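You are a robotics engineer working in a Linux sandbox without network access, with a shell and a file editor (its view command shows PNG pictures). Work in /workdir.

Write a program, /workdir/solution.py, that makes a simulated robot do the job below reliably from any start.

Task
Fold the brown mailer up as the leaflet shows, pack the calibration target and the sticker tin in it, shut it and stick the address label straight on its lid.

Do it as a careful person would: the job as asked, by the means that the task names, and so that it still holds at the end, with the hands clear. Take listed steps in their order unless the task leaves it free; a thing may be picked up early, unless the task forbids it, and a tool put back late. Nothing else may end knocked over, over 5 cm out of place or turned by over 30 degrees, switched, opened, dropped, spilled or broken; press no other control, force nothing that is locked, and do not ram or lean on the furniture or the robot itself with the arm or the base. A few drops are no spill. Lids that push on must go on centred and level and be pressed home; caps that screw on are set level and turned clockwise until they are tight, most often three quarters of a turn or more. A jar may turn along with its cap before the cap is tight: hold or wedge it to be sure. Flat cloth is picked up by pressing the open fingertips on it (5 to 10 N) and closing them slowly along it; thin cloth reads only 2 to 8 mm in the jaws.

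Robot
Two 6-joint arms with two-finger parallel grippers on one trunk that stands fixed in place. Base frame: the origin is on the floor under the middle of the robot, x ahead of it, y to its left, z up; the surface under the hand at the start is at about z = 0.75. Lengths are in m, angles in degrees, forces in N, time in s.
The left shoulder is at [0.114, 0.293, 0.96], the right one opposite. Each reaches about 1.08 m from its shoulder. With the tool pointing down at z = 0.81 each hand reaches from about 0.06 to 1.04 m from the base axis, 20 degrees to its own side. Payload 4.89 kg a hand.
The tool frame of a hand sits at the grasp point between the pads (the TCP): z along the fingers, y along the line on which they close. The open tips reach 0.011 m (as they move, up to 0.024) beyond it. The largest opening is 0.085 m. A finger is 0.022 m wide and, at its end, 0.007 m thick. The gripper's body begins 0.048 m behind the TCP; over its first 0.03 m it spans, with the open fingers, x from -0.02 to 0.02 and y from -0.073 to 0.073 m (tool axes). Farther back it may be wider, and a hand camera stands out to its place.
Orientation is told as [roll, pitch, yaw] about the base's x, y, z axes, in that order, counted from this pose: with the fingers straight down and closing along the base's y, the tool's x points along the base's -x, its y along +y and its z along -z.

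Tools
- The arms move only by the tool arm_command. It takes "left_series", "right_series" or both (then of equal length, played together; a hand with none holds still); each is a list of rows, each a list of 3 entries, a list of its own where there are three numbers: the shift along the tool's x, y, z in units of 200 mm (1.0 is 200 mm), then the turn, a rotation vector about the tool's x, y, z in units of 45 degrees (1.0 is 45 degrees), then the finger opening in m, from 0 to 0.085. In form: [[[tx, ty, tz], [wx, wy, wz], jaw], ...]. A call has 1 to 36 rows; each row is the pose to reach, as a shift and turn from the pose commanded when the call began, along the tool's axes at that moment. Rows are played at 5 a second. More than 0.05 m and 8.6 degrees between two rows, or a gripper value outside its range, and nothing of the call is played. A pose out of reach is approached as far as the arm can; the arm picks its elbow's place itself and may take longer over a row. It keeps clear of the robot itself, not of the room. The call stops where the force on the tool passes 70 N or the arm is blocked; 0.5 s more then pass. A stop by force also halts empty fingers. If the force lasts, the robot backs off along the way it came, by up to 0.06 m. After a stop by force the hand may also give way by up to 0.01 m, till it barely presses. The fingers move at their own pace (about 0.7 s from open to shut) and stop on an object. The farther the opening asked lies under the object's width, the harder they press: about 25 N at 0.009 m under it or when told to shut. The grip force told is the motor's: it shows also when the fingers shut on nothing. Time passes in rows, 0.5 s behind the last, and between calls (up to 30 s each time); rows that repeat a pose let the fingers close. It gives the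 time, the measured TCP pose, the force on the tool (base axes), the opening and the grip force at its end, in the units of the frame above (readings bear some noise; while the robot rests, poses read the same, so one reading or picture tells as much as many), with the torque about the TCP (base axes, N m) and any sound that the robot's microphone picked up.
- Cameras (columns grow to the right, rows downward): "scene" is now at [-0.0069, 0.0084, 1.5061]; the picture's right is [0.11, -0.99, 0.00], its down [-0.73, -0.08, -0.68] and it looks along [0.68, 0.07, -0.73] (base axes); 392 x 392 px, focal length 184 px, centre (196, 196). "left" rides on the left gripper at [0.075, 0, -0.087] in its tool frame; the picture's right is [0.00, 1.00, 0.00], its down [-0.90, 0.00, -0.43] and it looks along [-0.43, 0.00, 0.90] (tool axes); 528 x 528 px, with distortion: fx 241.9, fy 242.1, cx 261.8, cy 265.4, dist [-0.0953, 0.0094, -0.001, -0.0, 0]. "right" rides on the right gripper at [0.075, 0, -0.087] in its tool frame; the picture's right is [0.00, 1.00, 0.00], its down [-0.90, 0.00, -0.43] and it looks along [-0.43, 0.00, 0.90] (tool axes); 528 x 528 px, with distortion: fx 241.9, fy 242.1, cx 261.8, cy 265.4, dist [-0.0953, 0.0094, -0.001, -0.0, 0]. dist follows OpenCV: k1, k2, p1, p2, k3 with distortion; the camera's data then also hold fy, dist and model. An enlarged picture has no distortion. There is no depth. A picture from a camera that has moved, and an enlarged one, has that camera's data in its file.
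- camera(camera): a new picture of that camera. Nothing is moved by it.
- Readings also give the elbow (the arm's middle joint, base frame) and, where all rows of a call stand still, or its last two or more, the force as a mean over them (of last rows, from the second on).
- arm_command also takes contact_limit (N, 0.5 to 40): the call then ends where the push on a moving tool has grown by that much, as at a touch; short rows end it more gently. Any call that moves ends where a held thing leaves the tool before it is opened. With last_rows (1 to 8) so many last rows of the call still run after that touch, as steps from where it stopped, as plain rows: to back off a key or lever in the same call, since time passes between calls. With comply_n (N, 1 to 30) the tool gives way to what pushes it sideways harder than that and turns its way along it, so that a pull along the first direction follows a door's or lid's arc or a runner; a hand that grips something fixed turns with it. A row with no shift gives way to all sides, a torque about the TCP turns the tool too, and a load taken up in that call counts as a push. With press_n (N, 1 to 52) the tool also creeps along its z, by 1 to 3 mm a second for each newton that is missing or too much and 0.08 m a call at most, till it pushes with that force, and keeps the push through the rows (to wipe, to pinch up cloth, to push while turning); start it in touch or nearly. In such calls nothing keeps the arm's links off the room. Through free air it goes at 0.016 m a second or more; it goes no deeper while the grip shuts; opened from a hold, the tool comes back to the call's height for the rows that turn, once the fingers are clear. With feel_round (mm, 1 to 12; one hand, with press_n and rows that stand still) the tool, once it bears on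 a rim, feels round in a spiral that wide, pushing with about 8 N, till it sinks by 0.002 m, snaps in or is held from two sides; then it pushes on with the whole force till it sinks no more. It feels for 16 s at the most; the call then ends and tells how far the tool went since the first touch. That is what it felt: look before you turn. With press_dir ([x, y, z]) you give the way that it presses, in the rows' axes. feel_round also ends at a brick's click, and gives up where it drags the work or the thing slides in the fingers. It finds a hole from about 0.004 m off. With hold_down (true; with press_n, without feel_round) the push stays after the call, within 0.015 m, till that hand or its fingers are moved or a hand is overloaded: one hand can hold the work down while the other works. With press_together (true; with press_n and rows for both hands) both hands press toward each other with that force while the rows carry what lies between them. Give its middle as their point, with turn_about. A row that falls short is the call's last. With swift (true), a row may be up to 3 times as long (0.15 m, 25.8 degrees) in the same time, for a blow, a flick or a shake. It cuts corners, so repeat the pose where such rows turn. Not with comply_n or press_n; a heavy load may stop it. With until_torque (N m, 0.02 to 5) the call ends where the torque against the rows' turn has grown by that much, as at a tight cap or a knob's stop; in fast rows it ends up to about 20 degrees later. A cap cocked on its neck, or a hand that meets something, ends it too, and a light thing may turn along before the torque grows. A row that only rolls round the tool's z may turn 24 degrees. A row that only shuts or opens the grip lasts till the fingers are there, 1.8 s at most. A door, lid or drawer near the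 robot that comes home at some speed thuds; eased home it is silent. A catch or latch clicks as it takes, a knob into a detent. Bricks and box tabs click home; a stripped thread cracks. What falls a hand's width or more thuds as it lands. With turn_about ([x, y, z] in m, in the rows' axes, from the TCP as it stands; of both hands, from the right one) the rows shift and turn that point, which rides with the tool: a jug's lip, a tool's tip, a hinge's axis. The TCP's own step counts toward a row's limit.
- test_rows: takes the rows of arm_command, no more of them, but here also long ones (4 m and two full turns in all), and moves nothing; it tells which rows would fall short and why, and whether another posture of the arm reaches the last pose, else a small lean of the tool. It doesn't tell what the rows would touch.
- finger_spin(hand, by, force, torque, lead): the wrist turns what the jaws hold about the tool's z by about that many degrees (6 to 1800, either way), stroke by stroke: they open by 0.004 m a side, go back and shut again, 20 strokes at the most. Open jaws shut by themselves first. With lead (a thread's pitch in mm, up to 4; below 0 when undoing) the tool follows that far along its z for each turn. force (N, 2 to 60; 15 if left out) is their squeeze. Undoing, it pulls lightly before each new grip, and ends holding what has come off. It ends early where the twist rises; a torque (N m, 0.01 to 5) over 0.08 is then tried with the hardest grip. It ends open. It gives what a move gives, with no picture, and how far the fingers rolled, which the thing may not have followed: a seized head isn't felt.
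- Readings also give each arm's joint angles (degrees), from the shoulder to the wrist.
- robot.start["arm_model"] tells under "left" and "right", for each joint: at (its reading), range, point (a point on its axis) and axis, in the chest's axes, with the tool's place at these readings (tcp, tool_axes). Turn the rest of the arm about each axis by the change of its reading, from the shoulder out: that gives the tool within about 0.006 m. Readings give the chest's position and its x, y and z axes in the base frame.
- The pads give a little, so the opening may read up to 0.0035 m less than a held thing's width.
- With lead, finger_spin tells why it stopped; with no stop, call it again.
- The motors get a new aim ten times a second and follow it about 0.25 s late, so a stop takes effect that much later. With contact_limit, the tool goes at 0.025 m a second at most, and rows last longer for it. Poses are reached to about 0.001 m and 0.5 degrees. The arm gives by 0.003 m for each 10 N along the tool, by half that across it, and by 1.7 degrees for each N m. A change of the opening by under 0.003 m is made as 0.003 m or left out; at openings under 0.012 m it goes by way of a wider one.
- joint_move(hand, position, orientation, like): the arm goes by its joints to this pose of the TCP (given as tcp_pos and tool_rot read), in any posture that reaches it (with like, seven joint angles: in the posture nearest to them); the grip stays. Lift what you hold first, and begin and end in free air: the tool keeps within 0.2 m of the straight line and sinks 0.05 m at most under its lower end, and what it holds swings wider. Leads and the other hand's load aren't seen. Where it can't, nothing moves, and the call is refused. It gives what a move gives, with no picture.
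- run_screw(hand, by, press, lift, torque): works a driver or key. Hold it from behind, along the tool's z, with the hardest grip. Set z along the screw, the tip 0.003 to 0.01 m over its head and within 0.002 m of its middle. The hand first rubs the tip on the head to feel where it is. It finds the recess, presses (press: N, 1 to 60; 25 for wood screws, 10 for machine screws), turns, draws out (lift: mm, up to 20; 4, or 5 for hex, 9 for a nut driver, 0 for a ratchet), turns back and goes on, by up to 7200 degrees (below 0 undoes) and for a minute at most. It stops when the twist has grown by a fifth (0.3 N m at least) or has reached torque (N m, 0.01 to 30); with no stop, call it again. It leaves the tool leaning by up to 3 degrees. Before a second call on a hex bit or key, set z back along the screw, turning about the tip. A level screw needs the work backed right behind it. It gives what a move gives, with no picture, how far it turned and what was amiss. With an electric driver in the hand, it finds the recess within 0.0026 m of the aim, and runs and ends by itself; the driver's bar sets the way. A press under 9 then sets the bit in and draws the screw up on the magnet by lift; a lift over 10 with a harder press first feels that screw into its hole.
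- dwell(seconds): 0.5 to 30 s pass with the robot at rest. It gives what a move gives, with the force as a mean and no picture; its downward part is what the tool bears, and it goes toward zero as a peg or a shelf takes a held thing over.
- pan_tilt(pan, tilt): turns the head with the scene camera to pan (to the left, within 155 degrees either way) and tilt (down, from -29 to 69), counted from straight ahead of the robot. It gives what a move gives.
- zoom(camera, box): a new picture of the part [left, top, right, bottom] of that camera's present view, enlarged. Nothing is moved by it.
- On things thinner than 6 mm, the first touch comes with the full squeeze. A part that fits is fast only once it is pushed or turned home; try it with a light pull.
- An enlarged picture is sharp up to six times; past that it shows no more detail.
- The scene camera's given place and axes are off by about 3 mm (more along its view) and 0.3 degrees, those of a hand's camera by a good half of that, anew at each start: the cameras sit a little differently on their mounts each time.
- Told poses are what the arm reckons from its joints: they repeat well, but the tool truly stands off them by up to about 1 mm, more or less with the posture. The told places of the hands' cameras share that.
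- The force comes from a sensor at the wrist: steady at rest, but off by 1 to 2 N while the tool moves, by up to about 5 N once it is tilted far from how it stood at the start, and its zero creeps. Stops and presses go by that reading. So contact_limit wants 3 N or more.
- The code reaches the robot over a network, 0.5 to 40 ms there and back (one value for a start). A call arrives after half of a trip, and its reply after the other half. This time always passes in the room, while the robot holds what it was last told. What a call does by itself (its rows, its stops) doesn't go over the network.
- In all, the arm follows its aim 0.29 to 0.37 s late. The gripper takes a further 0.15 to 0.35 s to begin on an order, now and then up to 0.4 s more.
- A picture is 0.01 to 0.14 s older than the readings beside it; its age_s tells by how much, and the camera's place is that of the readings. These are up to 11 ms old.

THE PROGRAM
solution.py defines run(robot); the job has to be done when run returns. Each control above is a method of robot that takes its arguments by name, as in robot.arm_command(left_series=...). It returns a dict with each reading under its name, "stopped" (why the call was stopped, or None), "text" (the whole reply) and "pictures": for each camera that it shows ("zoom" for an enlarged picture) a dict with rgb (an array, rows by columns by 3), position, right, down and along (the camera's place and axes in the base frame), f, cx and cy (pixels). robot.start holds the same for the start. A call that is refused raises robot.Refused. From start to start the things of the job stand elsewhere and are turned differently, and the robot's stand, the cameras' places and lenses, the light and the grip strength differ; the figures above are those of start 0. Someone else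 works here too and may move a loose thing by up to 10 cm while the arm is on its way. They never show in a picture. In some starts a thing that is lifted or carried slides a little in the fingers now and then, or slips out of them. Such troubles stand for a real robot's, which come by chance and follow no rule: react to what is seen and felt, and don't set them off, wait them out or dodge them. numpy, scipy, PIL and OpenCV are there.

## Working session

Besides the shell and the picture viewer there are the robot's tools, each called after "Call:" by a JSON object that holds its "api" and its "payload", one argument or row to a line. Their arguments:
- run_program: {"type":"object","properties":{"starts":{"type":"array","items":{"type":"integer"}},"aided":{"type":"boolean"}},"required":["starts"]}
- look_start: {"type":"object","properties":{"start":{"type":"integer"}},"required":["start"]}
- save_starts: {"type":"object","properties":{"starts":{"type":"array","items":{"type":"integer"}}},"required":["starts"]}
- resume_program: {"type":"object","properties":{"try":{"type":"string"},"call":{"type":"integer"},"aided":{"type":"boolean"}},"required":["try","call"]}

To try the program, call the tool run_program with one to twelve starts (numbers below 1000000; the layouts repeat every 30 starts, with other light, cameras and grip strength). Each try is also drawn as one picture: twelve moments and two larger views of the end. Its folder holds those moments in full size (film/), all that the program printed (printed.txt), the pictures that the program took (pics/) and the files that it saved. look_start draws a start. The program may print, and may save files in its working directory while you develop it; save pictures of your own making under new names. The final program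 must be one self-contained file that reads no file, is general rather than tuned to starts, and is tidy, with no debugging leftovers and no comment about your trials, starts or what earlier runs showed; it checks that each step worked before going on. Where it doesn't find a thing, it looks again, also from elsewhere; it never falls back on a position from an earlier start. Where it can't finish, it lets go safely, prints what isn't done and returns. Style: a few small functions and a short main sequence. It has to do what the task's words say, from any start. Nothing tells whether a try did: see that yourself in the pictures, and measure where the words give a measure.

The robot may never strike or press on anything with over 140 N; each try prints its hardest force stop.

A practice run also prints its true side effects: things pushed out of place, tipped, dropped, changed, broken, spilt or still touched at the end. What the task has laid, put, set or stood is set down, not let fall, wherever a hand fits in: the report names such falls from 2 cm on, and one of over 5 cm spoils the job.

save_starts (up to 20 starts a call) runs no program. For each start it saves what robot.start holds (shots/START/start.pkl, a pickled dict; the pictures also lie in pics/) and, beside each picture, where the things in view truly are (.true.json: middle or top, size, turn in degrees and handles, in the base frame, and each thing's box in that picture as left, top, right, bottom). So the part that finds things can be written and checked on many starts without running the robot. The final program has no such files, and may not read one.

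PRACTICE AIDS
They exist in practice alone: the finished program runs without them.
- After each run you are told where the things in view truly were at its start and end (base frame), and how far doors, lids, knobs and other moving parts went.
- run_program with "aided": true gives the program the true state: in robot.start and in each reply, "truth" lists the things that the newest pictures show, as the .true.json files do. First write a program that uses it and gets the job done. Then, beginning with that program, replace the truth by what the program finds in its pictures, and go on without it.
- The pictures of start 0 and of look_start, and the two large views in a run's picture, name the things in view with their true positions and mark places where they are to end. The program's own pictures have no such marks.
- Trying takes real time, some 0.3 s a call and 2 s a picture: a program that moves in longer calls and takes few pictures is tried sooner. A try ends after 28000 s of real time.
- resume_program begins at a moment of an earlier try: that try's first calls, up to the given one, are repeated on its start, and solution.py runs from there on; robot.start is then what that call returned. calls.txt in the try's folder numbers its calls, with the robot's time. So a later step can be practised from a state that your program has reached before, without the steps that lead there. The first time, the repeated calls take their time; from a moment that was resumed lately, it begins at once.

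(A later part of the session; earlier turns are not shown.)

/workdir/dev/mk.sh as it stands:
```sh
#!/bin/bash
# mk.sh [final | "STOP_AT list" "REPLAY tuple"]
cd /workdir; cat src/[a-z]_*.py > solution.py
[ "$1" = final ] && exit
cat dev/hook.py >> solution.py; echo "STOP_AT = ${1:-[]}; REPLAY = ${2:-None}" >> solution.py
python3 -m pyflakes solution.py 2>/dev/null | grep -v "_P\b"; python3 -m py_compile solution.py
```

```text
truly, parts that move: brown mailer right inner wall turns from 90 (shut) to 0 (open) degrees: -0 at the start, -0 to 110 on the way, 92.8 at the end; brown mailer right wall top turns from 90 (shut) to 0 (open) degrees: -0 at the start, -1 to 92.7 on the way, 86.5 at the end; brown mailer right outer wall turns from 90 (shut) to 0 (open) degrees: -0 at the start, -0 to 90.4 on the way, 89.5 at the end; brown mailer right front ear turns from 90 (shut) to 0 (open) degrees: -0 at the start, -6.3 to 114.7 on the way, 89.4 at the end; brown mailer left front ear turns from 90 (shut) to 0 (open) degrees: -0 at the start, -6.3 to 109.1 on the way, 89.4 at the end; brown mailer right back ear turns from 90 (shut) to 0 (open) degrees: 0 at the start, -31.1 to 115.6 on the way, 89.4 at the end; brown mailer front wall turns from 90 (shut) to 0 (open) degrees: 0 at the start, 0 to 137.8 on the way, 89.3 at the end; brown mailer right lid wing turns from 90 (shut) to 0 (open) degrees: 0 at the start, 0 to 166.7 on the way, 95.3 at the end
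The mailer is folded, packed, shut and labelled.

start 23: the program ran to its end; ended at 526 s after 283 calls; force stops 0; side effects: none; picture: runs/063_start23/film.png
truly, at the start (base frame, m): brown mailer middle [0.628, -0.014, 0.751], turned -63.0 degrees; calibration target middle [0.626, 0.365, 0.766], turned 159.0 degrees; brown mailer inside top [0.631, -0.012, 0.753], turned -63.0 degrees; sticker tin middle [0.588, 0.288, 0.766], turned 147.0 degrees; address label middle [0.579, -0.347, 0.825], turned -117.0 degrees; label feeder middle [0.634, -0.374, 0.787], turned -117.0 degrees; brown mailer right front ear middle [0.607, -0.145, 0.751], turned to -0.0 degrees (shut 90.0, open 0.0); brown mailer right inner wall middle [0.711, -0.175, 0.751], turned to -0.0 degrees (shut 90.0, open 0.0); brown mailer right wall top middle [0.696, -0.147, 0.751], turned to -0.0 degrees (shut 90.0, open 0.0); brown mailer right outer wall middle [0.682, -0.118, 0.751], turned to -0.0 degrees (shut 90.0, open 0.0); brown mailer front wall middle [0.557, -0.05, 0.751], turned to 0.0 degrees (shut 90.0, open 0.0); brown mailer left inner wall middle [0.545, 0.148, 0.751], turned to -0.0 degrees (shut 90.0, open 0.0); kitting board middle [0.609, 0.331, 0.754], turned 154.0 degrees; brown mailer left wall top middle [0.559, 0.12, 0.751], turned to -0.0 degrees (shut 90.0, open 0.0); brown mailer left outer wall middle [0.574, 0.091, 0.751], turned to -0.0 degrees (shut 90.0, open 0.0); brown mailer left back ear middle [0.649, 0.118, 0.751], turned to 0.0 degrees (shut 90.0, open 0.0)
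truly, at the end (base frame, m): address label middle [0.502, -0.014, 0.809], turned -90.0 degrees; brown mailer right wall top middle [0.502, -0.078, 0.81], turned to 83.6 degrees (shut 90.0, open 0.0); brown mailer left wall top middle [0.503, 0.092, 0.81], turned to 86.7 degrees (shut 90.0, open 0.0); brown mailer right lid wing middle [0.504, -0.068, 0.786], turned to 96.9 degrees (shut 90.0, open 0.0); brown mailer left lid wing middle [0.504, 0.082, 0.786], turned to 94.9 degrees (shut 90.0, open 0.0); brown mailer right outer wall middle [0.502, -0.082, 0.781], turned to 89.5 degrees (shut 90.0, open 0.0); brown mailer right inner wall middle [0.502, -0.075, 0.782], turned to 95.7 degrees (shut 90.0, open 0.0); brown mailer left outer wall middle [0.503, 0.095, 0.781], turned to 89.5 degrees (shut 90.0, open 0.0); brown mailer left inner wall middle [0.503, 0.088, 0.782], turned to 92.6 degrees (shut 90.0, open 0.0); brown mailer lid middle [0.503, 0.007, 0.807], turned to 91.5 degrees (shut 90.0, open 0.0); brown mailer back wall middle [0.554, 0.007, 0.781], turned to 91.2 degrees (shut 90.0, open 0.0); brown mailer front wall middle [0.451, 0.007, 0.78], turned to 89.3 degrees (shut 90.0, open 0.0); brown mailer tuck flap middle [0.454, 0.007, 0.779], turned to 88.0 degrees (shut 90.0, open 0.0); kitting board middle [0.61, 0.331, 0.754], turned 154.0 degrees; label feeder middle [0.634, -0.374, 0.787], turned -117.0 degrees
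truly, parts that move: brown mailer right front ear turns from 90 (shut) to 0 (open) degrees: -0 at the start, -10.8 to 113.3 on the way, 89.4 at the end; brown mailer right inner wall turns from 90 (shut) to 0 (open) degrees: -0 at the start, -0 to 109.6 on the way, 95.7 at the end; brown mailer right wall top turns from 90 (shut) to 0 (open) degrees: -0 at the start, -1.1 to 94.6 on the way, 83.6 at the end; brown mailer right outer wall turns from 90 (shut) to 0 (open) degrees: -0 at the start, -0 to 90.4 on the way, 89.5 at the end; brown mailer front wall turns from 90 (shut) to 0 (open) degrees: 0 at the start, -0.4 to 140 on the way, 89.3 at the end; brown mailer left inner wall turns from 90 (shut) to 0 (open) degrees: -0 at the start, -0 to 110.3 on the way, 92.6 at the end; brown mailer left wall top turns from 90 (shut) to 0 (open) degrees: -0 at the start, -0 to 98.3 on the way, 86.7 at the end; brown mailer left outer wall turns from 90 (shut) to 0 (open) degrees: -0 at the start, -0 to 90.4 on the way, 89.5 at the end
The mailer is folded, packed, shut and labelled.

start 24: the program ran to its end; ended at 530 s after 278 calls; force stops 0; side effects: none; picture: runs/063_start24/film.png
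truly, at the start (base frame, m): brown mailer middle [0.625, -0.131, 0.751], turned -126.0 degrees; calibration target middle [0.687, 0.205, 0.766], turned -24.0 degrees; brown mailer inside top [0.628, -0.134, 0.753], turned -126.0 degrees; sticker tin middle [0.728, 0.28, 0.766], turned -36.0 degrees; address label middle [0.615, -0.43, 0.825], turned -117.0 degrees; label feeder middle [0.669, -0.458, 0.787], turned -117.0 degrees; brown mailer left front ear middle [0.624, 0.002, 0.751], turned to -0.0 degrees (shut 90.0, open 0.0); kitting board middle [0.705, 0.238, 0.754], turned -29.0 degrees; brown mailer right inner wall middle [0.52, -0.279, 0.751], turned to -0.0 degrees (shut 90.0, open 0.0); brown mailer right back ear middle [0.627, -0.265, 0.751], turned to 0.0 degrees (shut 90.0, open 0.0); brown mailer right wall top middle [0.538, -0.253, 0.751], turned to -0.0 degrees (shut 90.0, open 0.0); brown mailer right lid wing middle [0.698, -0.304, 0.751], turned to 0.0 degrees (shut 90.0, open 0.0); brown mailer front wall middle [0.56, -0.085, 0.751], turned to 0.0 degrees (shut 90.0, open 0.0); brown mailer left inner wall middle [0.731, 0.016, 0.751], turned to -0.0 degrees (shut 90.0, open 0.0); brown mailer left wall top middle [0.713, -0.01, 0.751], turned to -0.0 degrees (shut 90.0, open 0.0); brown mailer right outer wall middle [0.557, -0.227, 0.751], turned to -0.0 degrees (shut 90.0, open 0.0)
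truly, at the end (base frame, m): address label middle [0.506, -0.016, 0.809], turned -89.0 degrees; brown mailer right wall top middle [0.507, -0.082, 0.81], turned to 82.4 degrees (shut 90.0, open 0.0); brown mailer left wall top middle [0.503, 0.088, 0.81], turned to 87.9 degrees (shut 90.0, open 0.0); brown mailer right lid wing middle [0.507, -0.072, 0.786], turned to 96.4 degrees (shut 90.0, open 0.0); brown mailer left lid wing middle [0.505, 0.078, 0.786], turned to 95.9 degrees (shut 90.0, open 0.0); brown mailer left outer wall middle [0.503, 0.092, 0.781], turned to 89.5 degrees (shut 90.0, open 0.0); brown mailer right outer wall middle [0.507, -0.085, 0.781], turned to 89.6 degrees (shut 90.0, open 0.0); brown mailer right inner wall middle [0.506, -0.078, 0.782], turned to 96.8 degrees (shut 90.0, open 0.0); brown mailer left inner wall middle [0.504, 0.084, 0.782], turned to 91.4 degrees (shut 90.0, open 0.0); brown mailer lid middle [0.505, 0.003, 0.807], turned to 91.5 degrees (shut 90.0, open 0.0); brown mailer front wall middle [0.453, 0.002, 0.78], turned to 89.3 degrees (shut 90.0, open 0.0); brown mailer tuck flap middle [0.456, 0.002, 0.779], turned to 88.0 degrees (shut 90.0, open 0.0); brown mailer back wall middle [0.556, 0.004, 0.781], turned to 91.2 degrees (shut 90.0, open 0.0); kitting board middle [0.705, 0.238, 0.754], turned -29.0 degrees; label feeder middle [0.669, -0.458, 0.787], turned -117.0 degrees
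truly, parts that move: brown mailer left front ear turns from 90 (shut) to 0 (open) degrees: -0 at the start, -10.6 to 116.2 on the way, 89.4 at the end; brown mailer right inner wall turns from 90 (shut) to 0 (open) degrees: -0 at the start, -0 to 109.8 on the way, 96.8 at the end; brown mailer right back ear turns from 90 (shut) to 0 (open) degrees: 0 at the start, -29.9 to 116.7 on the way, 89.5 at the end; brown mailer right wall top turns from 90 (shut) to 0 (open) degrees: -0 at the start, -0.9 to 90.3 on the way, 82.4 at the end; brown mailer right lid wing turns from 90 (shut) to 0 (open) degrees: 0 at the start, 0 to 168.7 on the way, 96.4 at the end; brown mailer front wall turns from 90 (shut) to 0 (open) degrees: 0 at the start, -0.5 to 139.9 on the way, 89.3 at the end; brown mailer left inner wall turns from 90 (shut) to 0 (open) degrees: -0 at the start, -0 to 109.5 on the way, 91.4 at the end; brown mailer left wall top turns from 90 (shut) to 0 (open) degrees: -0 at the start, -0 to 98.2 on the way, 87.9 at the end
The mailer is folded, packed, shut and labelled.

start 25: the program ran to its end; ended at 548 s after 286 calls; force stops 0; side effects: none; picture: runs/063_start25/film.png
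truly, at the start (base frame, m): brown mailer middle [0.579, 0.069, 0.751], turned -112.0 degrees; calibration target middle [0.662, 0.443, 0.766], turned -84.0 degrees; brown mailer inside top [0.583, 0.067, 0.753], turned -112.0 degrees; sticker tin middle [0.747, 0.444, 0.766], turned -96.0 degrees; address label middle [0.489, -0.249, 0.825], turned -94.0 degrees; brown mailer right back ear middle [0.611, -0.061, 0.751], turned to 0.0 degrees (shut 90.0, open 0.0); brown mailer right lid wing middle [0.69, -0.083, 0.751], turned to 0.0 degrees (shut 90.0, open 0.0); label feeder middle [0.55, -0.253, 0.787], turned -94.0 degrees; brown mailer left front ear middle [0.547, 0.198, 0.751], turned to -0.0 degrees (shut 90.0, open 0.0); brown mailer right wall top middle [0.522, -0.07, 0.751], turned to -0.0 degrees (shut 90.0, open 0.0); brown mailer right outer wall middle [0.535, -0.04, 0.751], turned to -0.0 degrees (shut 90.0, open 0.0); brown mailer right inner wall middle [0.51, -0.099, 0.751], turned to -0.0 degrees (shut 90.0, open 0.0); brown mailer left inner wall middle [0.648, 0.237, 0.751], turned to -0.0 degrees (shut 90.0, open 0.0); brown mailer lid middle [0.727, 0.008, 0.751], turned to -0.0 degrees (shut 90.0, open 0.0); brown mailer left wall top middle [0.636, 0.207, 0.751], turned to -0.0 degrees (shut 90.0, open 0.0); brown mailer back wall middle [0.654, 0.038, 0.751], turned to -0.0 degrees (shut 90.0, open 0.0)
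truly, at the end (base frame, m): address label middle [0.447, 0.073, 0.809], turned -91.0 degrees; brown mailer right wall top middle [0.446, 0.01, 0.81], turned to 87.7 degrees (shut 90.0, open 0.0); brown mailer left wall top middle [0.449, 0.18, 0.81], turned to 89.1 degrees (shut 90.0, open 0.0); brown mailer right lid wing middle [0.448, 0.02, 0.786], turned to 96.4 degrees (shut 90.0, open 0.0); brown mailer right outer wall middle [0.446, 0.006, 0.781], turned to 89.5 degrees (shut 90.0, open 0.0); brown mailer left lid wing middle [0.45, 0.17, 0.786], turned to 96.0 degrees (shut 90.0, open 0.0); brown mailer right inner wall middle [0.446, 0.013, 0.782], turned to 91.6 degrees (shut 90.0, open 0.0); brown mailer left outer wall middle [0.449, 0.183, 0.781], turned to 89.5 degrees (shut 90.0, open 0.0); brown mailer left inner wall middle [0.449, 0.176, 0.781], turned to 90.2 degrees (shut 90.0, open 0.0); brown mailer lid middle [0.448, 0.095, 0.807], turned to 91.5 degrees (shut 90.0, open 0.0); brown mailer back wall middle [0.499, 0.094, 0.781], turned to 91.2 degrees (shut 90.0, open 0.0); brown mailer front wall middle [0.396, 0.096, 0.78], turned to 89.3 degrees (shut 90.0, open 0.0); brown mailer tuck flap middle [0.399, 0.096, 0.779], turned to 88.0 degrees (shut 90.0, open 0.0); label feeder middle [0.55, -0.253, 0.787], turned -94.0 degrees; kitting board middle [0.699, 0.444, 0.754], turned -89.0 degrees
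truly, parts that move: brown mailer right back ear turns from 90 (shut) to 0 (open) degrees: 0 at the start, -36.2 to 115.7 on the way, 89.4 at the end; brown mailer right lid wing turns from 90 (shut) to 0 (open) degrees: 0 at the start, 0 to 168.9 on the way, 96.4 at the end; brown mailer left front ear turns from 90 (shut) to 0 (open) degrees: -0 at the start, -8.1 to 112.6 on the way, 89.4 at the end; brown mailer right wall top turns from 90 (shut) to 0 (open) degrees: -0 at the start, -0.8 to 95.8 on the way, 87.7 at the end; brown mailer right outer wall turns from 90 (shut) to 0 (open) degrees: -0 at the start, -0 to 90.4 on the way, 89.5 at the end; brown mailer right inner wall turns from 90 (shut) to 0 (open) degrees: -0 at the start, -0 to 110.5 on the way, 91.6 at the end; brown mailer left inner wall turns from 90 (shut) to 0 (open) degrees: -0 at the start, -0 to 110.9 on the way, 90.2 at the end; brown mailer lid turns from 90 (shut) to 0 (open) degrees: -0 at the start, -0.2 to 91.5 on the way, 91.5 at the end
The mailer is folded, packed, shut and labelled.

start 26: the program ran to its end; ended at 566 s after 294 calls; force stops 0; side effects: none; picture: runs/063_start26/film.png
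truly, at the start (base frame, m): brown mailer middle [0.641, 0.086, 0.751], turned -78.0 degrees; calibration target middle [0.827, 0.402, 0.766], turned 129.0 degrees; brown mailer inside top [0.645, 0.087, 0.753], turned -78.0 degrees; sticker tin middle [0.755, 0.354, 0.766], turned 117.0 degrees; address label middle [0.606, -0.292, 0.825], turned -93.0 degrees; brown mailer right inner wall middle [0.68, -0.091, 0.751], turned to -0.0 degrees (shut 90.0, open 0.0); brown mailer right wall top middle [0.673, -0.06, 0.751], turned to -0.0 degrees (shut 90.0, open 0.0); brown mailer right outer wall middle [0.666, -0.029, 0.751], turned to -0.0 degrees (shut 90.0, open 0.0); brown mailer right front ear middle [0.587, -0.036, 0.751], turned to -0.0 degrees (shut 90.0, open 0.0); label feeder middle [0.667, -0.295, 0.787], turned -93.0 degrees; brown mailer right back ear middle [0.741, -0.002, 0.751], turned to 0.0 degrees (shut 90.0, open 0.0); brown mailer front wall middle [0.562, 0.069, 0.751], turned to 0.0 degrees (shut 90.0, open 0.0); brown mailer left inner wall middle [0.602, 0.263, 0.751], turned to -0.0 degrees (shut 90.0, open 0.0); brown mailer left wall top middle [0.609, 0.232, 0.751], turned to -0.0 degrees (shut 90.0, open 0.0); brown mailer left outer wall middle [0.616, 0.201, 0.751], turned to -0.0 degrees (shut 90.0, open 0.0); brown mailer left front ear middle [0.54, 0.174, 0.751], turned to -0.0 degrees (shut 90.0, open 0.0)
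truly, at the end (base frame, m): address label middle [0.55, 0.04, 0.809], turned -89.0 degrees; brown mailer right wall top middle [0.552, -0.025, 0.81], turned to 86.3 degrees (shut 90.0, open 0.0); brown mailer left wall top middle [0.55, 0.145, 0.81], turned to 89.7 degrees (shut 90.0, open 0.0); brown mailer right lid wing middle [0.553, -0.014, 0.786], turned to 97.4 degrees (shut 90.0, open 0.0); brown mailer left lid wing middle [0.551, 0.135, 0.786], turned to 95.6 degrees (shut 90.0, open 0.0); brown mailer right outer wall middle [0.552, -0.028, 0.781], turned to 89.5 degrees (shut 90.0, open 0.0); brown mailer right inner wall middle [0.552, -0.021, 0.782], turned to 93.0 degrees (shut 90.0, open 0.0); brown mailer left outer wall middle [0.55, 0.149, 0.781], turned to 89.5 degrees (shut 90.0, open 0.0); brown mailer left inner wall middle [0.55, 0.142, 0.781], turned to 89.6 degrees (shut 90.0, open 0.0); brown mailer lid middle [0.551, 0.06, 0.807], turned to 91.5 degrees (shut 90.0, open 0.0); brown mailer back wall middle [0.602, 0.061, 0.781], turned to 91.2 degrees (shut 90.0, open 0.0); brown mailer front wall middle [0.499, 0.06, 0.78], turned to 89.3 degrees (shut 90.0, open 0.0); brown mailer tuck flap middle [0.502, 0.06, 0.779], turned to 88.0 degrees (shut 90.0, open 0.0); label feeder middle [0.667, -0.295, 0.787], turned -93.0 degrees; kitting board middle [0.795, 0.381, 0.754], turned 124.0 degrees
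truly, parts that move: brown mailer right inner wall turns from 90 (shut) to 0 (open) degrees: -0 at the start, -0 to 110.2 on the way, 93 at the end; brown mailer right wall top turns from 90 (shut) to 0 (open) degrees: -0 at the start, -1.2 to 91.8 on the way, 86.3 at the end; brown mailer right outer wall turns from 90 (shut) to 0 (open) degrees: -0 at the start, -0 to 90.4 on the way, 89.5 at the end; brown mailer right front ear turns from 90 (shut) to 0 (open) degrees: -0 at the start, -12.9 to 113.1 on the way, 89.4 at the end; brown mailer right back ear turns from 90 (shut) to 0 (open) degrees: 0 at the start, -27.9 to 113.9 on the way, 89.5 at the end; brown mailer front wall turns from 90 (shut) to 0 (open) degrees: 0 at the start, -0.1 to 141 on the way, 89.3 at the end; brown mailer left inner wall turns from 90 (shut) to 0 (open) degrees: -0 at the start, -0 to 110.1 on the way, 89.6 at the end; brown mailer left wall top turns from 90 (shut) to 0 (open) degrees: -0 at the start, -0 to 98.2 on the way, 89.7 at the end
The mailer is folded, packed, shut and labelled.

start 27: the program ran to its end; ended at 358 s after 171 calls; force stops 0; side effects: none; picture: runs/063_start27/film.png
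truly, at the start (base frame, m): brown mailer middle [0.697, 0.073, 0.751], turned -9.0 degrees; calibration target middle [0.759, 0.427, 0.766], turned -88.0 degrees; brown mailer inside top [0.698, 0.077, 0.753], turned -9.0 degrees; sticker tin middle [0.845, 0.422, 0.766], turned -100.0 degrees; address label middle [0.62, -0.33, 0.825], turned -53.0 degrees; label feeder middle [0.669, -0.293, 0.787], turned -53.0 degrees; brown mailer left front ear middle [0.579, 0.012, 0.751], turned to -0.0 degrees (shut 90.0, open 0.0); brown mailer left lid wing middle [0.625, 0.246, 0.751], turned to 0.0 degrees (shut 90.0, open 0.0); brown mailer front wall middle [0.685, -0.006, 0.751], turned to 0.0 degrees (shut 90.0, open 0.0); brown mailer tuck flap middle [0.733, 0.305, 0.751], turned to -0.0 degrees (shut 90.0, open 0.0); brown mailer left outer wall middle [0.581, 0.091, 0.751], turned to -0.0 degrees (shut 90.0, open 0.0); brown mailer left wall top middle [0.549, 0.096, 0.751], turned to -0.0 degrees (shut 90.0, open 0.0); brown mailer left back ear middle [0.603, 0.168, 0.751], turned to 0.0 degrees (shut 90.0, open 0.0); brown mailer left inner wall middle [0.518, 0.101, 0.751], turned to -0.0 degrees (shut 90.0, open 0.0); brown mailer lid middle [0.722, 0.231, 0.751], turned to -0.0 degrees (shut 90.0, open 0.0); kitting board middle [0.797, 0.425, 0.754], turned -93.0 degrees
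truly, at the end (base frame, m): brown mailer middle [0.512, 0.059, 0.751], turned -90.0 degrees; calibration target middle [0.759, 0.427, 0.766], turned -88.0 degrees; brown mailer inside top [0.516, 0.059, 0.753], turned -90.0 degrees; sticker tin middle [0.845, 0.422, 0.766], turned -100.0 degrees; address label middle [0.62, -0.33, 0.825], turned -53.0 degrees; brown mailer right lid wing middle [0.579, -0.039, 0.859], turned to 1.3 degrees (shut 90.0, open 0.0); brown mailer left lid wing middle [0.579, 0.157, 0.859], turned to 0.7 degrees (shut 90.0, open 0.0); brown mailer tuck flap middle [0.589, 0.059, 0.933], turned to 0.8 degrees (shut 90.0, open 0.0); brown mailer right inner wall middle [0.513, -0.074, 0.794], turned to 58.7 degrees (shut 90.0, open 0.0); brown mailer lid middle [0.579, 0.059, 0.858], turned to 0.7 degrees (shut 90.0, open 0.0); brown mailer right front ear middle [0.478, -0.027, 0.783], turned to 87.7 degrees (shut 90.0, open 0.0); brown mailer right back ear middle [0.546, -0.029, 0.782], turned to 82.3 degrees (shut 90.0, open 0.0); brown mailer left back ear middle [0.545, 0.148, 0.782], turned to 80.7 degrees (shut 90.0, open 0.0); brown mailer left front ear middle [0.478, 0.145, 0.783], turned to 87.2 degrees (shut 90.0, open 0.0); brown mailer right wall top middle [0.513, -0.087, 0.767], turned to 50.3 degrees (shut 90.0, open 0.0); brown mailer right outer wall middle [0.513, -0.058, 0.758], turned to 12.6 degrees (shut 90.0, open 0.0)
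truly, parts that move: brown mailer left front ear turns from 90 (shut) to 0 (open) degrees: -0 at the start, -14.6 to 111.4 on the way, 87.2 at the end; brown mailer left lid wing turns from 90 (shut) to 0 (open) degrees: 0 at the start, 0 to 0.9 on the way, 0.7 at the end; brown mailer front wall turns from 90 (shut) to 0 (open) degrees: 0 at the start, 0 to 141.8 on the way, 79.9 at the end; brown mailer tuck flap turns from 90 (shut) to 0 (open) degrees: -0 at the start, -0 to 1 on the way, 0.8 at the end; brown mailer left outer wall turns from 90 (shut) to 0 (open) degrees: -0 at the start, -0 to 0.7 on the way, 0.1 at the end; brown mailer left wall top turns from 90 (shut) to 0 (open) degrees: -0 at the start, -0 to -0 on the way, 0 at the end; brown mailer left back ear turns from 90 (shut) to 0 (open) degrees: 0 at the start, -42.4 to 113.1 on the way, 80.7 at the end; brown mailer left inner wall turns from 90 (shut) to 0 (open) degrees: -0 at the start, -0 to -0 on the way, -0 at the end
Stopped because a step has failed three times (right outer, right top, right inner). Not done: fold the mailer, pack the calibration target, pack the sticker tin, shut the lid, stick the label on.

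start 28: the program ran to its end; ended at 531 s after 281 calls; force stops 0; side effects: none; picture: runs/063_start28/film.png
truly, at the start (base frame, m): brown mailer middle [0.686, -0.006, 0.751], turned -127.0 degrees; calibration target middle [0.678, 0.389, 0.766], turned -165.0 degrees; brown mailer inside top [0.689, -0.008, 0.753], turned -127.0 degrees; sticker tin middle [0.693, 0.304, 0.766], turned -177.0 degrees; address label middle [0.619, -0.349, 0.825], turned -92.0 degrees; brown mailer right inner wall middle [0.578, -0.151, 0.751], turned to -0.0 degrees (shut 90.0, open 0.0); brown mailer right wall top middle [0.597, -0.126, 0.751], turned to -0.0 degrees (shut 90.0, open 0.0); brown mailer right outer wall middle [0.616, -0.1, 0.751], turned to -0.0 degrees (shut 90.0, open 0.0); label feeder middle [0.68, -0.351, 0.787], turned -92.0 degrees; brown mailer right front ear middle [0.559, -0.045, 0.751], turned to -0.0 degrees (shut 90.0, open 0.0); brown mailer right back ear middle [0.685, -0.139, 0.751], turned to 0.0 degrees (shut 90.0, open 0.0); kitting board middle [0.685, 0.351, 0.754], turned -170.0 degrees; brown mailer left front ear middle [0.687, 0.128, 0.751], turned to -0.0 degrees (shut 90.0, open 0.0); brown mailer right lid wing middle [0.756, -0.18, 0.751], turned to 0.0 degrees (shut 90.0, open 0.0); brown mailer front wall middle [0.622, 0.042, 0.751], turned to 0.0 degrees (shut 90.0, open 0.0); brown mailer back wall middle [0.751, -0.054, 0.751], turned to -0.0 degrees (shut 90.0, open 0.0)
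truly, at the end (base frame, m): address label middle [0.599, -0.02, 0.809], turned -90.0 degrees; brown mailer left wall top middle [0.599, 0.086, 0.81], turned to 82.8 degrees (shut 90.0, open 0.0); brown mailer right wall top middle [0.599, -0.084, 0.81], turned to 86.4 degrees (shut 90.0, open 0.0); brown mailer left lid wing middle [0.6, 0.076, 0.786], turned to 95.6 degrees (shut 90.0, open 0.0); brown mailer right lid wing middle [0.6, -0.074, 0.786], turned to 95.5 degrees (shut 90.0, open 0.0); brown mailer left outer wall middle [0.599, 0.09, 0.781], turned to 89.6 degrees (shut 90.0, open 0.0); brown mailer left inner wall middle [0.599, 0.083, 0.782], turned to 96.4 degrees (shut 90.0, open 0.0); brown mailer right outer wall middle [0.599, -0.087, 0.781], turned to 89.5 degrees (shut 90.0, open 0.0); brown mailer right inner wall middle [0.599, -0.08, 0.782], turned to 92.8 degrees (shut 90.0, open 0.0); brown mailer lid middle [0.599, 0.001, 0.807], turned to 91.5 degrees (shut 90.0, open 0.0); brown mailer back wall middle [0.65, 0.001, 0.781], turned to 91.2 degrees (shut 90.0, open 0.0); brown mailer front wall middle [0.547, 0.001, 0.78], turned to 89.3 degrees (shut 90.0, open 0.0); brown mailer tuck flap middle [0.55, 0.001, 0.779], turned to 88.0 degrees (shut 90.0, open 0.0); label feeder middle [0.68, -0.351, 0.787], turned -92.0 degrees; kitting board middle [0.685, 0.351, 0.754], turned -170.0 degrees
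truly, parts that move: brown mailer right inner wall turns from 90 (shut) to 0 (open) degrees: -0 at the start, -0 to 102.8 on the way, 92.8 at the end; brown mailer right wall top turns from 90 (shut) to 0 (open) degrees: -0 at the start, -0.9 to 91.9 on the way, 86.4 at the end; brown mailer right outer wall turns from 90 (shut) to 0 (open) degrees: -0 at the start, -0 to 90.4 on the way, 89.5 at the end; brown mailer right front ear turns from 90 (shut) to 0 (open) degrees: -0 at the start, -11.1 to 109.2 on the way, 89.4 at the end; brown mailer right back ear turns from 90 (shut) to 0 (open) degrees: 0 at the start, -32.1 to 113.5 on the way, 89.5 at the end; brown mailer left front ear turns from 90 (shut) to 0 (open) degrees: -0 at the start, -11.1 to 119.3 on the way, 89.4 at the end; brown mailer right lid wing turns from 90 (shut) to 0 (open) degrees: 0 at the start, 0 to 167.3 on the way, 95.5 at the end; brown mailer front wall turns from 90 (shut) to 0 (open) degrees: 0 at the start, 0 to 140.2 on the way, 89.3 at the end
The mailer is folded, packed, shut and labelled.

start 29: the program ran to its end; ended at 25 s after 16 calls; force stops 0; side effects: none; picture: runs/063_start29/film.png
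truly, at the start (base frame, m): brown mailer middle [0.783, 0.161, 0.751], turned 153.0 degrees; calibration target middle [0.876, 0.398, 0.766], turned 69.0 degrees; brown mailer inside top [0.781, 0.157, 0.753], turned 153.0 degrees; sticker tin middle [0.799, 0.435, 0.766], turned 57.0 degrees; address label middle [0.739, -0.262, 0.825], turned -69.0 degrees; brown mailer tuck flap middle [0.675, -0.047, 0.751], turned to -0.0 degrees (shut 90.0, open 0.0); brown mailer right lid wing middle [0.622, 0.064, 0.751], turned to 0.0 degrees (shut 90.0, open 0.0); brown mailer lid middle [0.709, 0.019, 0.751], turned to -0.0 degrees (shut 90.0, open 0.0); label feeder middle [0.796, -0.241, 0.787], turned -69.0 degrees; brown mailer right front ear middle [0.724, 0.28, 0.751], turned to -0.0 degrees (shut 90.0, open 0.0); kitting board middle [0.842, 0.414, 0.754], turned 64.0 degrees; brown mailer right inner wall middle [0.622, 0.244, 0.751], turned to -0.0 degrees (shut 90.0, open 0.0); brown mailer left lid wing middle [0.796, -0.026, 0.751], turned to 0.0 degrees (shut 90.0, open 0.0); brown mailer right wall top middle [0.65, 0.23, 0.751], turned to -0.0 degrees (shut 90.0, open 0.0); brown mailer right outer wall middle [0.678, 0.215, 0.751], turned to -0.0 degrees (shut 90.0, open 0.0); brown mailer right back ear middle [0.651, 0.14, 0.751], turned to 0.0 degrees (shut 90.0, open 0.0)
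truly, at the end (base frame, m): brown mailer middle [0.783, 0.161, 0.751], turned 153.0 degrees; calibration target middle [0.876, 0.398, 0.766], turned 69.0 degrees; brown mailer inside top [0.781, 0.157, 0.753], turned 153.0 degrees; sticker tin middle [0.799, 0.435, 0.766], turned 57.0 degrees; brown mailer left back ear middle [0.842, 0.041, 0.751], turned to 0.0 degrees (shut 90.0, open 0.0); brown mailer left lid wing middle [0.796, -0.026, 0.751], turned to 0.0 degrees (shut 90.0, open 0.0); brown mailer left outer wall middle [0.887, 0.107, 0.751], turned to -0.0 degrees (shut 90.0, open 0.0); brown mailer left wall top middle [0.916, 0.092, 0.751], turned to -0.0 degrees (shut 90.0, open 0.0); brown mailer right front ear middle [0.724, 0.28, 0.751], turned to -0.0 degrees (shut 90.0, open 0.0); brown mailer left inner wall middle [0.944, 0.077, 0.751], turned to -0.0 degrees (shut 90.0, open 0.0); brown mailer right wall top middle [0.65, 0.23, 0.751], turned to -0.0 degrees (shut 90.0, open 0.0); brown mailer right outer wall middle [0.678, 0.215, 0.751], turned to -0.0 degrees (shut 90.0, open 0.0); brown mailer right inner wall middle [0.622, 0.244, 0.751], turned to -0.0 degrees (shut 90.0, open 0.0); brown mailer back wall middle [0.746, 0.089, 0.751], turned to -0.0 degrees (shut 90.0, open 0.0); brown mailer lid middle [0.709, 0.019, 0.751], turned to -0.0 degrees (shut 90.0, open 0.0); brown mailer left front ear middle [0.914, 0.182, 0.751], turned to -0.0 degrees (shut 90.0, open 0.0)
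truly, parts that move: brown mailer tuck flap turns from 90 (shut) to 0 (open) degrees: -0 at the start, -0 to -0 on the way, -0 at the end; brown mailer right lid wing turns from 90 (shut) to 0 (open) degrees: 0 at the start, 0 to 0 on the way, 0 at the end; brown mailer lid turns from 90 (shut) to 0 (open) degrees: -0 at the start, -0 to -0 on the way, -0 at the end; brown mailer right front ear turns from 90 (shut) to 0 (open) degrees: -0 at the start, -0 to -0 on the way, -0 at the end; brown mailer right inner wall turns from 90 (shut) to 0 (open) degrees: -0 at the start, -0 to -0 on the way, -0 at the end; brown mailer left lid wing turns from 90 (shut) to 0 (open) degrees: 0 at the start, 0 to 0 on the way, 0 at the end; brown mailer right wall top turns from 90 (shut) to 0 (open) degrees: -0 at the start, -0 to -0 on the way, -0 at the end; brown mailer right outer wall turns from 90 (shut) to 0 (open) degrees: -0 at the start, -0 to -0 on the way, -0 at the end
Backing out because a pose is out of reach.
Stopped because a pose is out of reach. Not done: fold the mailer, pack the calibration target, pack the sticker tin, shut the lid, stick the label on.
```

```bash
cd /workdir && cat runs/063_start29/calls.txt | cut -c1-260; cat runs/063_start29/printed.txt; echo; sed -n '85,175p' runs/063_start27/calls.txt | cut -c1-200; cat runs/063_start27/printed.txt; ls runs/063_start27/pics runs/063_start27/film
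```

```text
1 1.7 s arm_command
2 2.7 s dwell
3 2.7 s camera
4 2.8 s camera
5 9.2 s arm_command
6 10.2 s dwell
7 10.2 s camera
8 10.3 s camera
9 14.9 s arm_command
10 15.9 s dwell
11 15.9 s camera
12 16.0 s camera
13 20.1 s arm_command
14 21.1 s arm_command
15 23.2 s arm_command
16 25.1 s arm_command
Backing out because a pose is out of reach.
Stopped because a pose is out of reach. Not done: fold the mailer, pack the calibration target, pack the sticker tin, shut the lid, stick the label on.

85 198.7 s arm_command
86 199.7 s dwell
87 199.7 s camera
88 199.7 s camera
89 203.1 s arm_command
90 205.8 s arm_command
91 206.6 s arm_command
92 211.0 s arm_command
93 212.7 s arm_command
94 216.1 s arm_command
95 217.9 s arm_command
96 219.6 s arm_command
97 223.6 s arm_command
98 226.1 s arm_command
99 227.7 s arm_command
100 231.4 s arm_command
101 232.4 s arm_command
102 234.1 s arm_command
103 235.8 s arm_command
104 236.8 s arm_command
105 238.5 s arm_command
106 239.9 s arm_command
107 241.5 s arm_command
108 243.0 s arm_command
109 244.4 s arm_command
110 245.3 s arm_command
111 246.9 s arm_command
112 250.0 s arm_command
113 251.0 s dwell
114 251.0 s camera
115 251.0 s camera
116 254.4 s arm_command
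117 257.1 s arm_command
118 257.9 s arm_command
119 262.3 s arm_command
120 263.9 s arm_command
121 267.5 s arm_command
122 269.3 s arm_command
123 271.0 s arm_command
124 275.0 s arm_command
125 277.4 s arm_command
126 279.1 s arm_command
127 282.1 s arm_command
128 283.8 s arm_command
129 284.8 s arm_command
130 285.8 s arm_command
131 287.5 s arm_command
132 288.5 s arm_command
133 290.0 s arm_command
134 292.2 s arm_command
135 294.3 s arm_command
136 295.7 s arm_command
137 296.8 s arm_command
138 298.4 s arm_command
139 301.5 s arm_command
140 302.5 s dwell
141 302.5 s camera
142 302.5 s camera
143 306.0 s arm_command
144 308.6 s arm_command
145 309.5 s arm_command
146 313.9 s arm_command
147 315.5 s arm_command
148 319.0 s arm_command
149 320.8 s arm_command
150 322.4 s arm_command
151 326.5 s arm_command
152 328.9 s arm_command
153 330.6 s arm_command
154 334.2 s arm_command
155 335.3 s arm_command
156 336.3 s arm_command
157 338.0 s arm_command
158 339.0 s arm_command
159 340.7 s arm_command
160 342.1 s arm_command
161 344.4 s arm_command
162 345.8 s arm_command
163 347.3 s arm_command
164 348.3 s arm_command
165 349.9 s arm_command
166 353.0 s arm_command
167 354.0 s dwell
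168 354.0 s camera
169 354.0 s camera
170 356.2 s arm_command
171 358.0 s arm_command
Stopped because a step has failed three times (right outer, right top, right inner). Not done: fold the mailer, pack the calibration target, pack the sticker tin, shut the lid, stick the label on.
runs/063_start27/film:
00_0s.png
01_20s.png
02_59s.png
03_79s.png
04_101s.png
05_131s.png
06_155s.png
07_184s.png
08_218s.png
09_258s.png
10_306s.png
11_358s.png

runs/063_start27/pics:
000_left.json
000_left.png
000_right.json
000_right.png
000_scene.json
000_scene.png
003_left.json
003_left.png
004_right.json
004_right.png
008_left.json
008_left.png
009_right.json
009_right.png
013_left.json
013_left.png
014_right.json
014_right.png
018_left.json
018_left.png
019_right.json
019_right.png
027_left.json
027_left.png
028_right.json
028_right.png
043_left.json
043_left.png
044_right.json
044_right.png
061_left.json
061_left.png
062_right.json
062_right.png
079_left.json
079_left.png
080_right.json
080_right.png
094_left.json
094_left.png
095_right.json
095_right.png
109_left.json
109_left.png
110_right.json
110_right.png
140_left.json
140_left.png
141_right.json
141_right.png
170_left.json
170_left.png
171_right.json
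171_right.png
200_left.json
200_left.png
201_right.json
201_right.png
```

View /workdir/runs/063_start27/film.png

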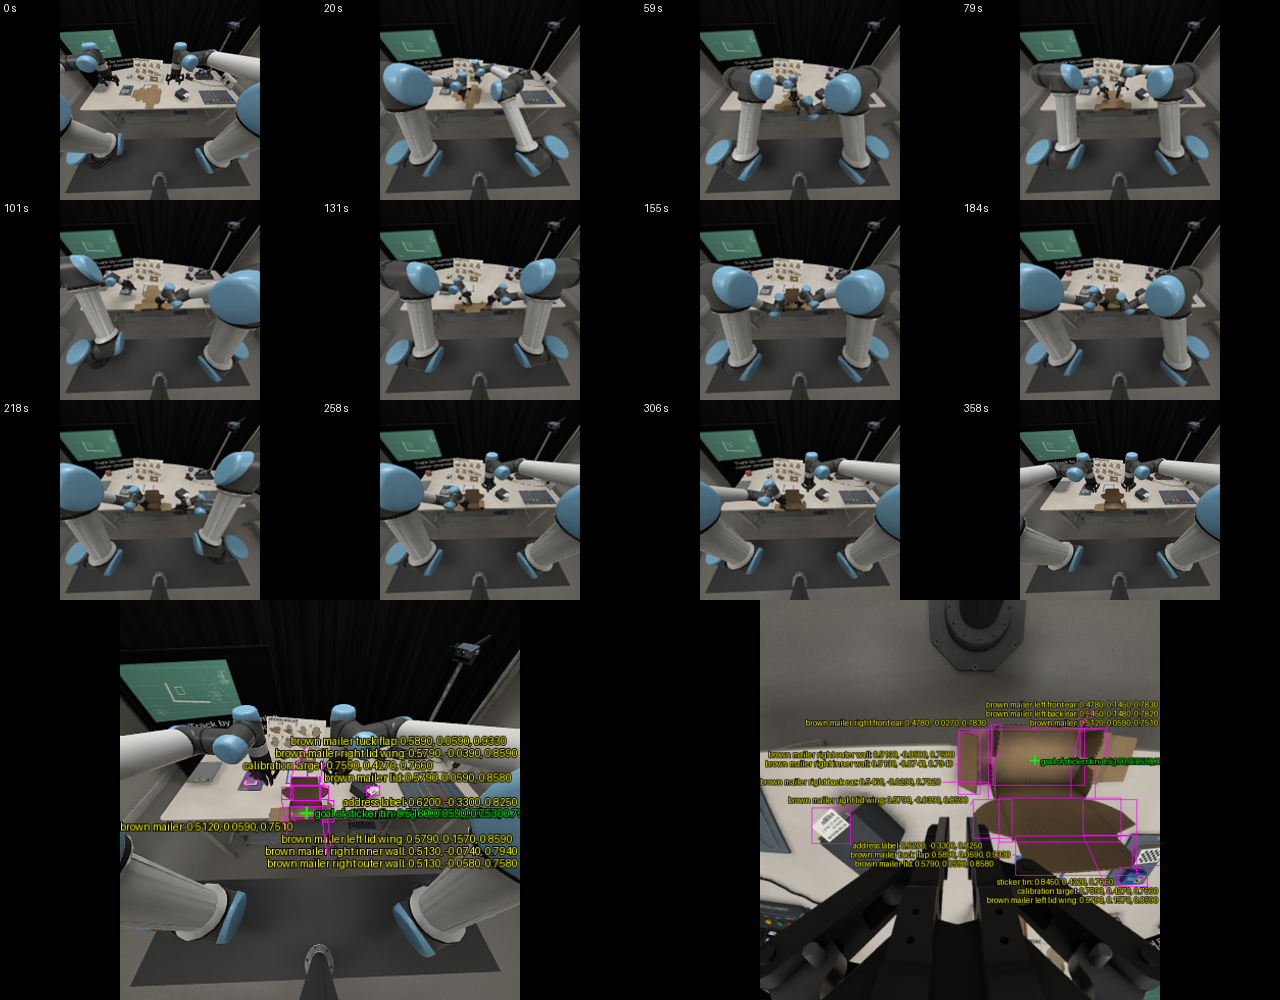

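View /workdir/runs/063_start29/film.png

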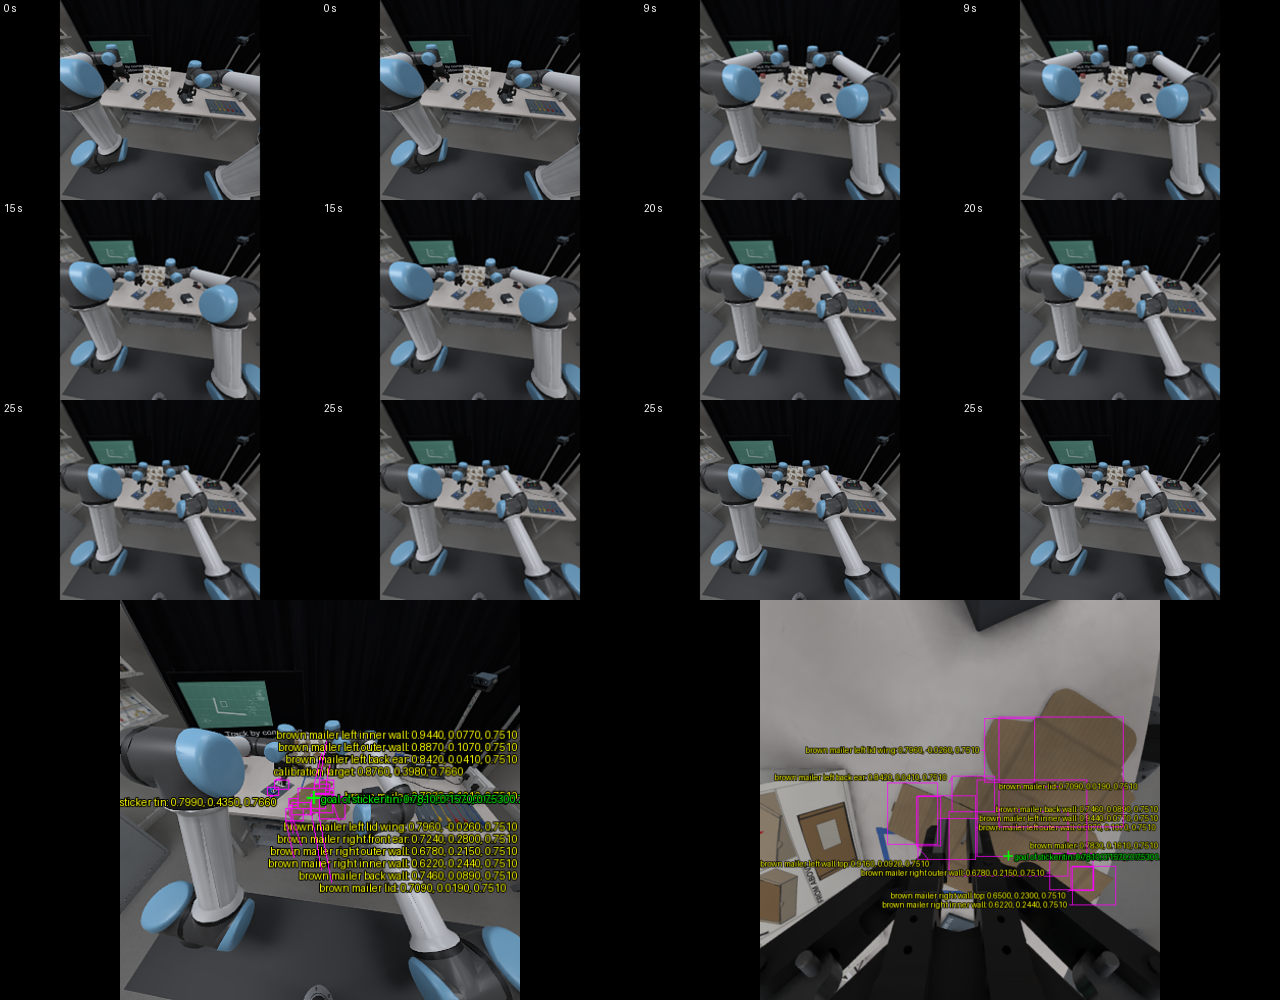

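```bash
cd /workdir && dev/mk.sh "['fold_ears_none']" && cat dev/rp.py
```

```text
"""offline replay helpers: S = module of the current src + hooks"""
import sys,glob,pickle,types,numpy as np
from PIL import Image
np.set_printoptions(precision=1,suppress=True,linewidth=200)
def module(run=None):
    S=types.ModuleType('S')
    src=open(f'/workdir/runs/{run}/solution.py').read() if run else ''.join(open(f).read() for f in sorted(glob.glob('/workdir/src/[a-z]_*.py')))+open('/workdir/dev/hook.py').read()
    exec(src+'\nSTOP_AT=[];REPLAY=None',S.__dict__); return S
S=module(); globals().update({k:v for k,v in S.__dict__.items() if not k.startswith('_') and k not in('run','log')})
_R={}
def rec(run):
    if run not in _R: _R[run]=pickle.load(open(f'/workdir/runs/{run}/rec.pkl','rb'))
    return _R[run]
def arms_at(run,n):
    R=rec(run); a=Arms(types.SimpleNamespace(start=R[0][2]))
    for _,_,r in R[1:n+1]: a.state.update({k:v for k,v in r.items() if k!='pictures'})
    L=[l for l in open(f'/workdir/runs/{run}/log.txt') if l.startswith('   edge')]
    if L: a.mounts={h:np.array(x.split(']')[0].split(),float) for h,x in zip(SIDE,L[0].split('[')[1:])}
    return a
def view(run,n):
    a=arms_at(run,n); (name,pic),=S._unpack(rec(run)[n][2])['pictures'].items()
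    n0=[k for k,c in enumerate(rec(run)) if c[0]=='camera' and c[1]['camera']==name][0]
    return View(name,pic,a.mounts[name],None if n==n0 else view(run,n0).white,[a.pose(h) for h in SIDE])
def truth(run,n):
    T={}
    for _,_,r in rec(run)[:n+1]:
        t=r.get('truth') or []; T.update({x['name']:x for x in (t if isinstance(t,list) else t['things'])})
    return T
def tf(run,n,name='brown mailer'):
    t=truth(run,n)[name]; return Frame(t['centre'][0]*1000,t['centre'][1]*1000,t['yaw'])
def draw(view,solids=None,cue=None,k=1):
    im=np.clip(view.rgb*200,0,255).astype(np.uint8) if cue is None else np.dstack([view.cue(cue)*255]*3).astype(np.uint8)
    im[view.clear<.5]=im[view.clear<.5]//2+np.array([60,0,0],np.uint8)
    im=cv2.resize(im,None,fx=k,fy=k,interpolation=cv2.INTER_CUBIC)
    if solids:
        w,n=view.outline(solids)
        for q in (view.pixel(w@np.vstack(solids))+.5)*k-.5: cv2.circle(im,(int(round(q[0])),int(round(q[1]))),0,(0,255,0),-1)
    return im
def show(ims,cols=3,out='/tmp/a.png',scale=1):
    ims=list(ims); ims+=[ims[0]*0]*(-len(ims)%cols)
    im=np.vstack([np.hstack(ims[i:i+cols]) for i in range(0,len(ims),cols)])
    Image.fromarray(cv2.resize(im,None,fx=scale,fy=scale,interpolation=cv2.INTER_AREA)).save(out)
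def trace(run,a,b,f=None):
    for n in range(a,b+1):
        if n>=len(rec(run)): break
        name,kw,r=rec(run)[n]
        if name=='camera': continue
        A=arms_at(run,n); g=f or tf(run,n); T=truth(run,n)
        rows=len(kw.get('left_series') or kw.get('right_series') or [])
        hs=[h for h in SIDE if h+'_series' in kw] or list(SIDE)
        m=T.get('brown mailer'); m=m and (g.local(np.array(m['centre'])*1000)[:2].round(),round(wrap(m['yaw']-g.yaw)),m['tilt'])
        print(n,f'{r["time_s"]:.0f}s',name[:3],rows,*[f'{h[0].upper()}{g.local(A.tip(h))} F{A.force(h)@g.R} j{A.pose(h).jaw:.1f}' for h in hs],(r['stopped'] or '')[:40],'click'*('click' in r['text']),m if f else '',
              ' '.join(f"{S._NAMES.get(k[13:],k[13:])}{t['now']:.0f}" for k,t in T.items() if abs(t.get('now',0))>1.5 and abs(t['now']-truth(run,max(n-1,0)).get(k,{}).get('now',0))>1))
```

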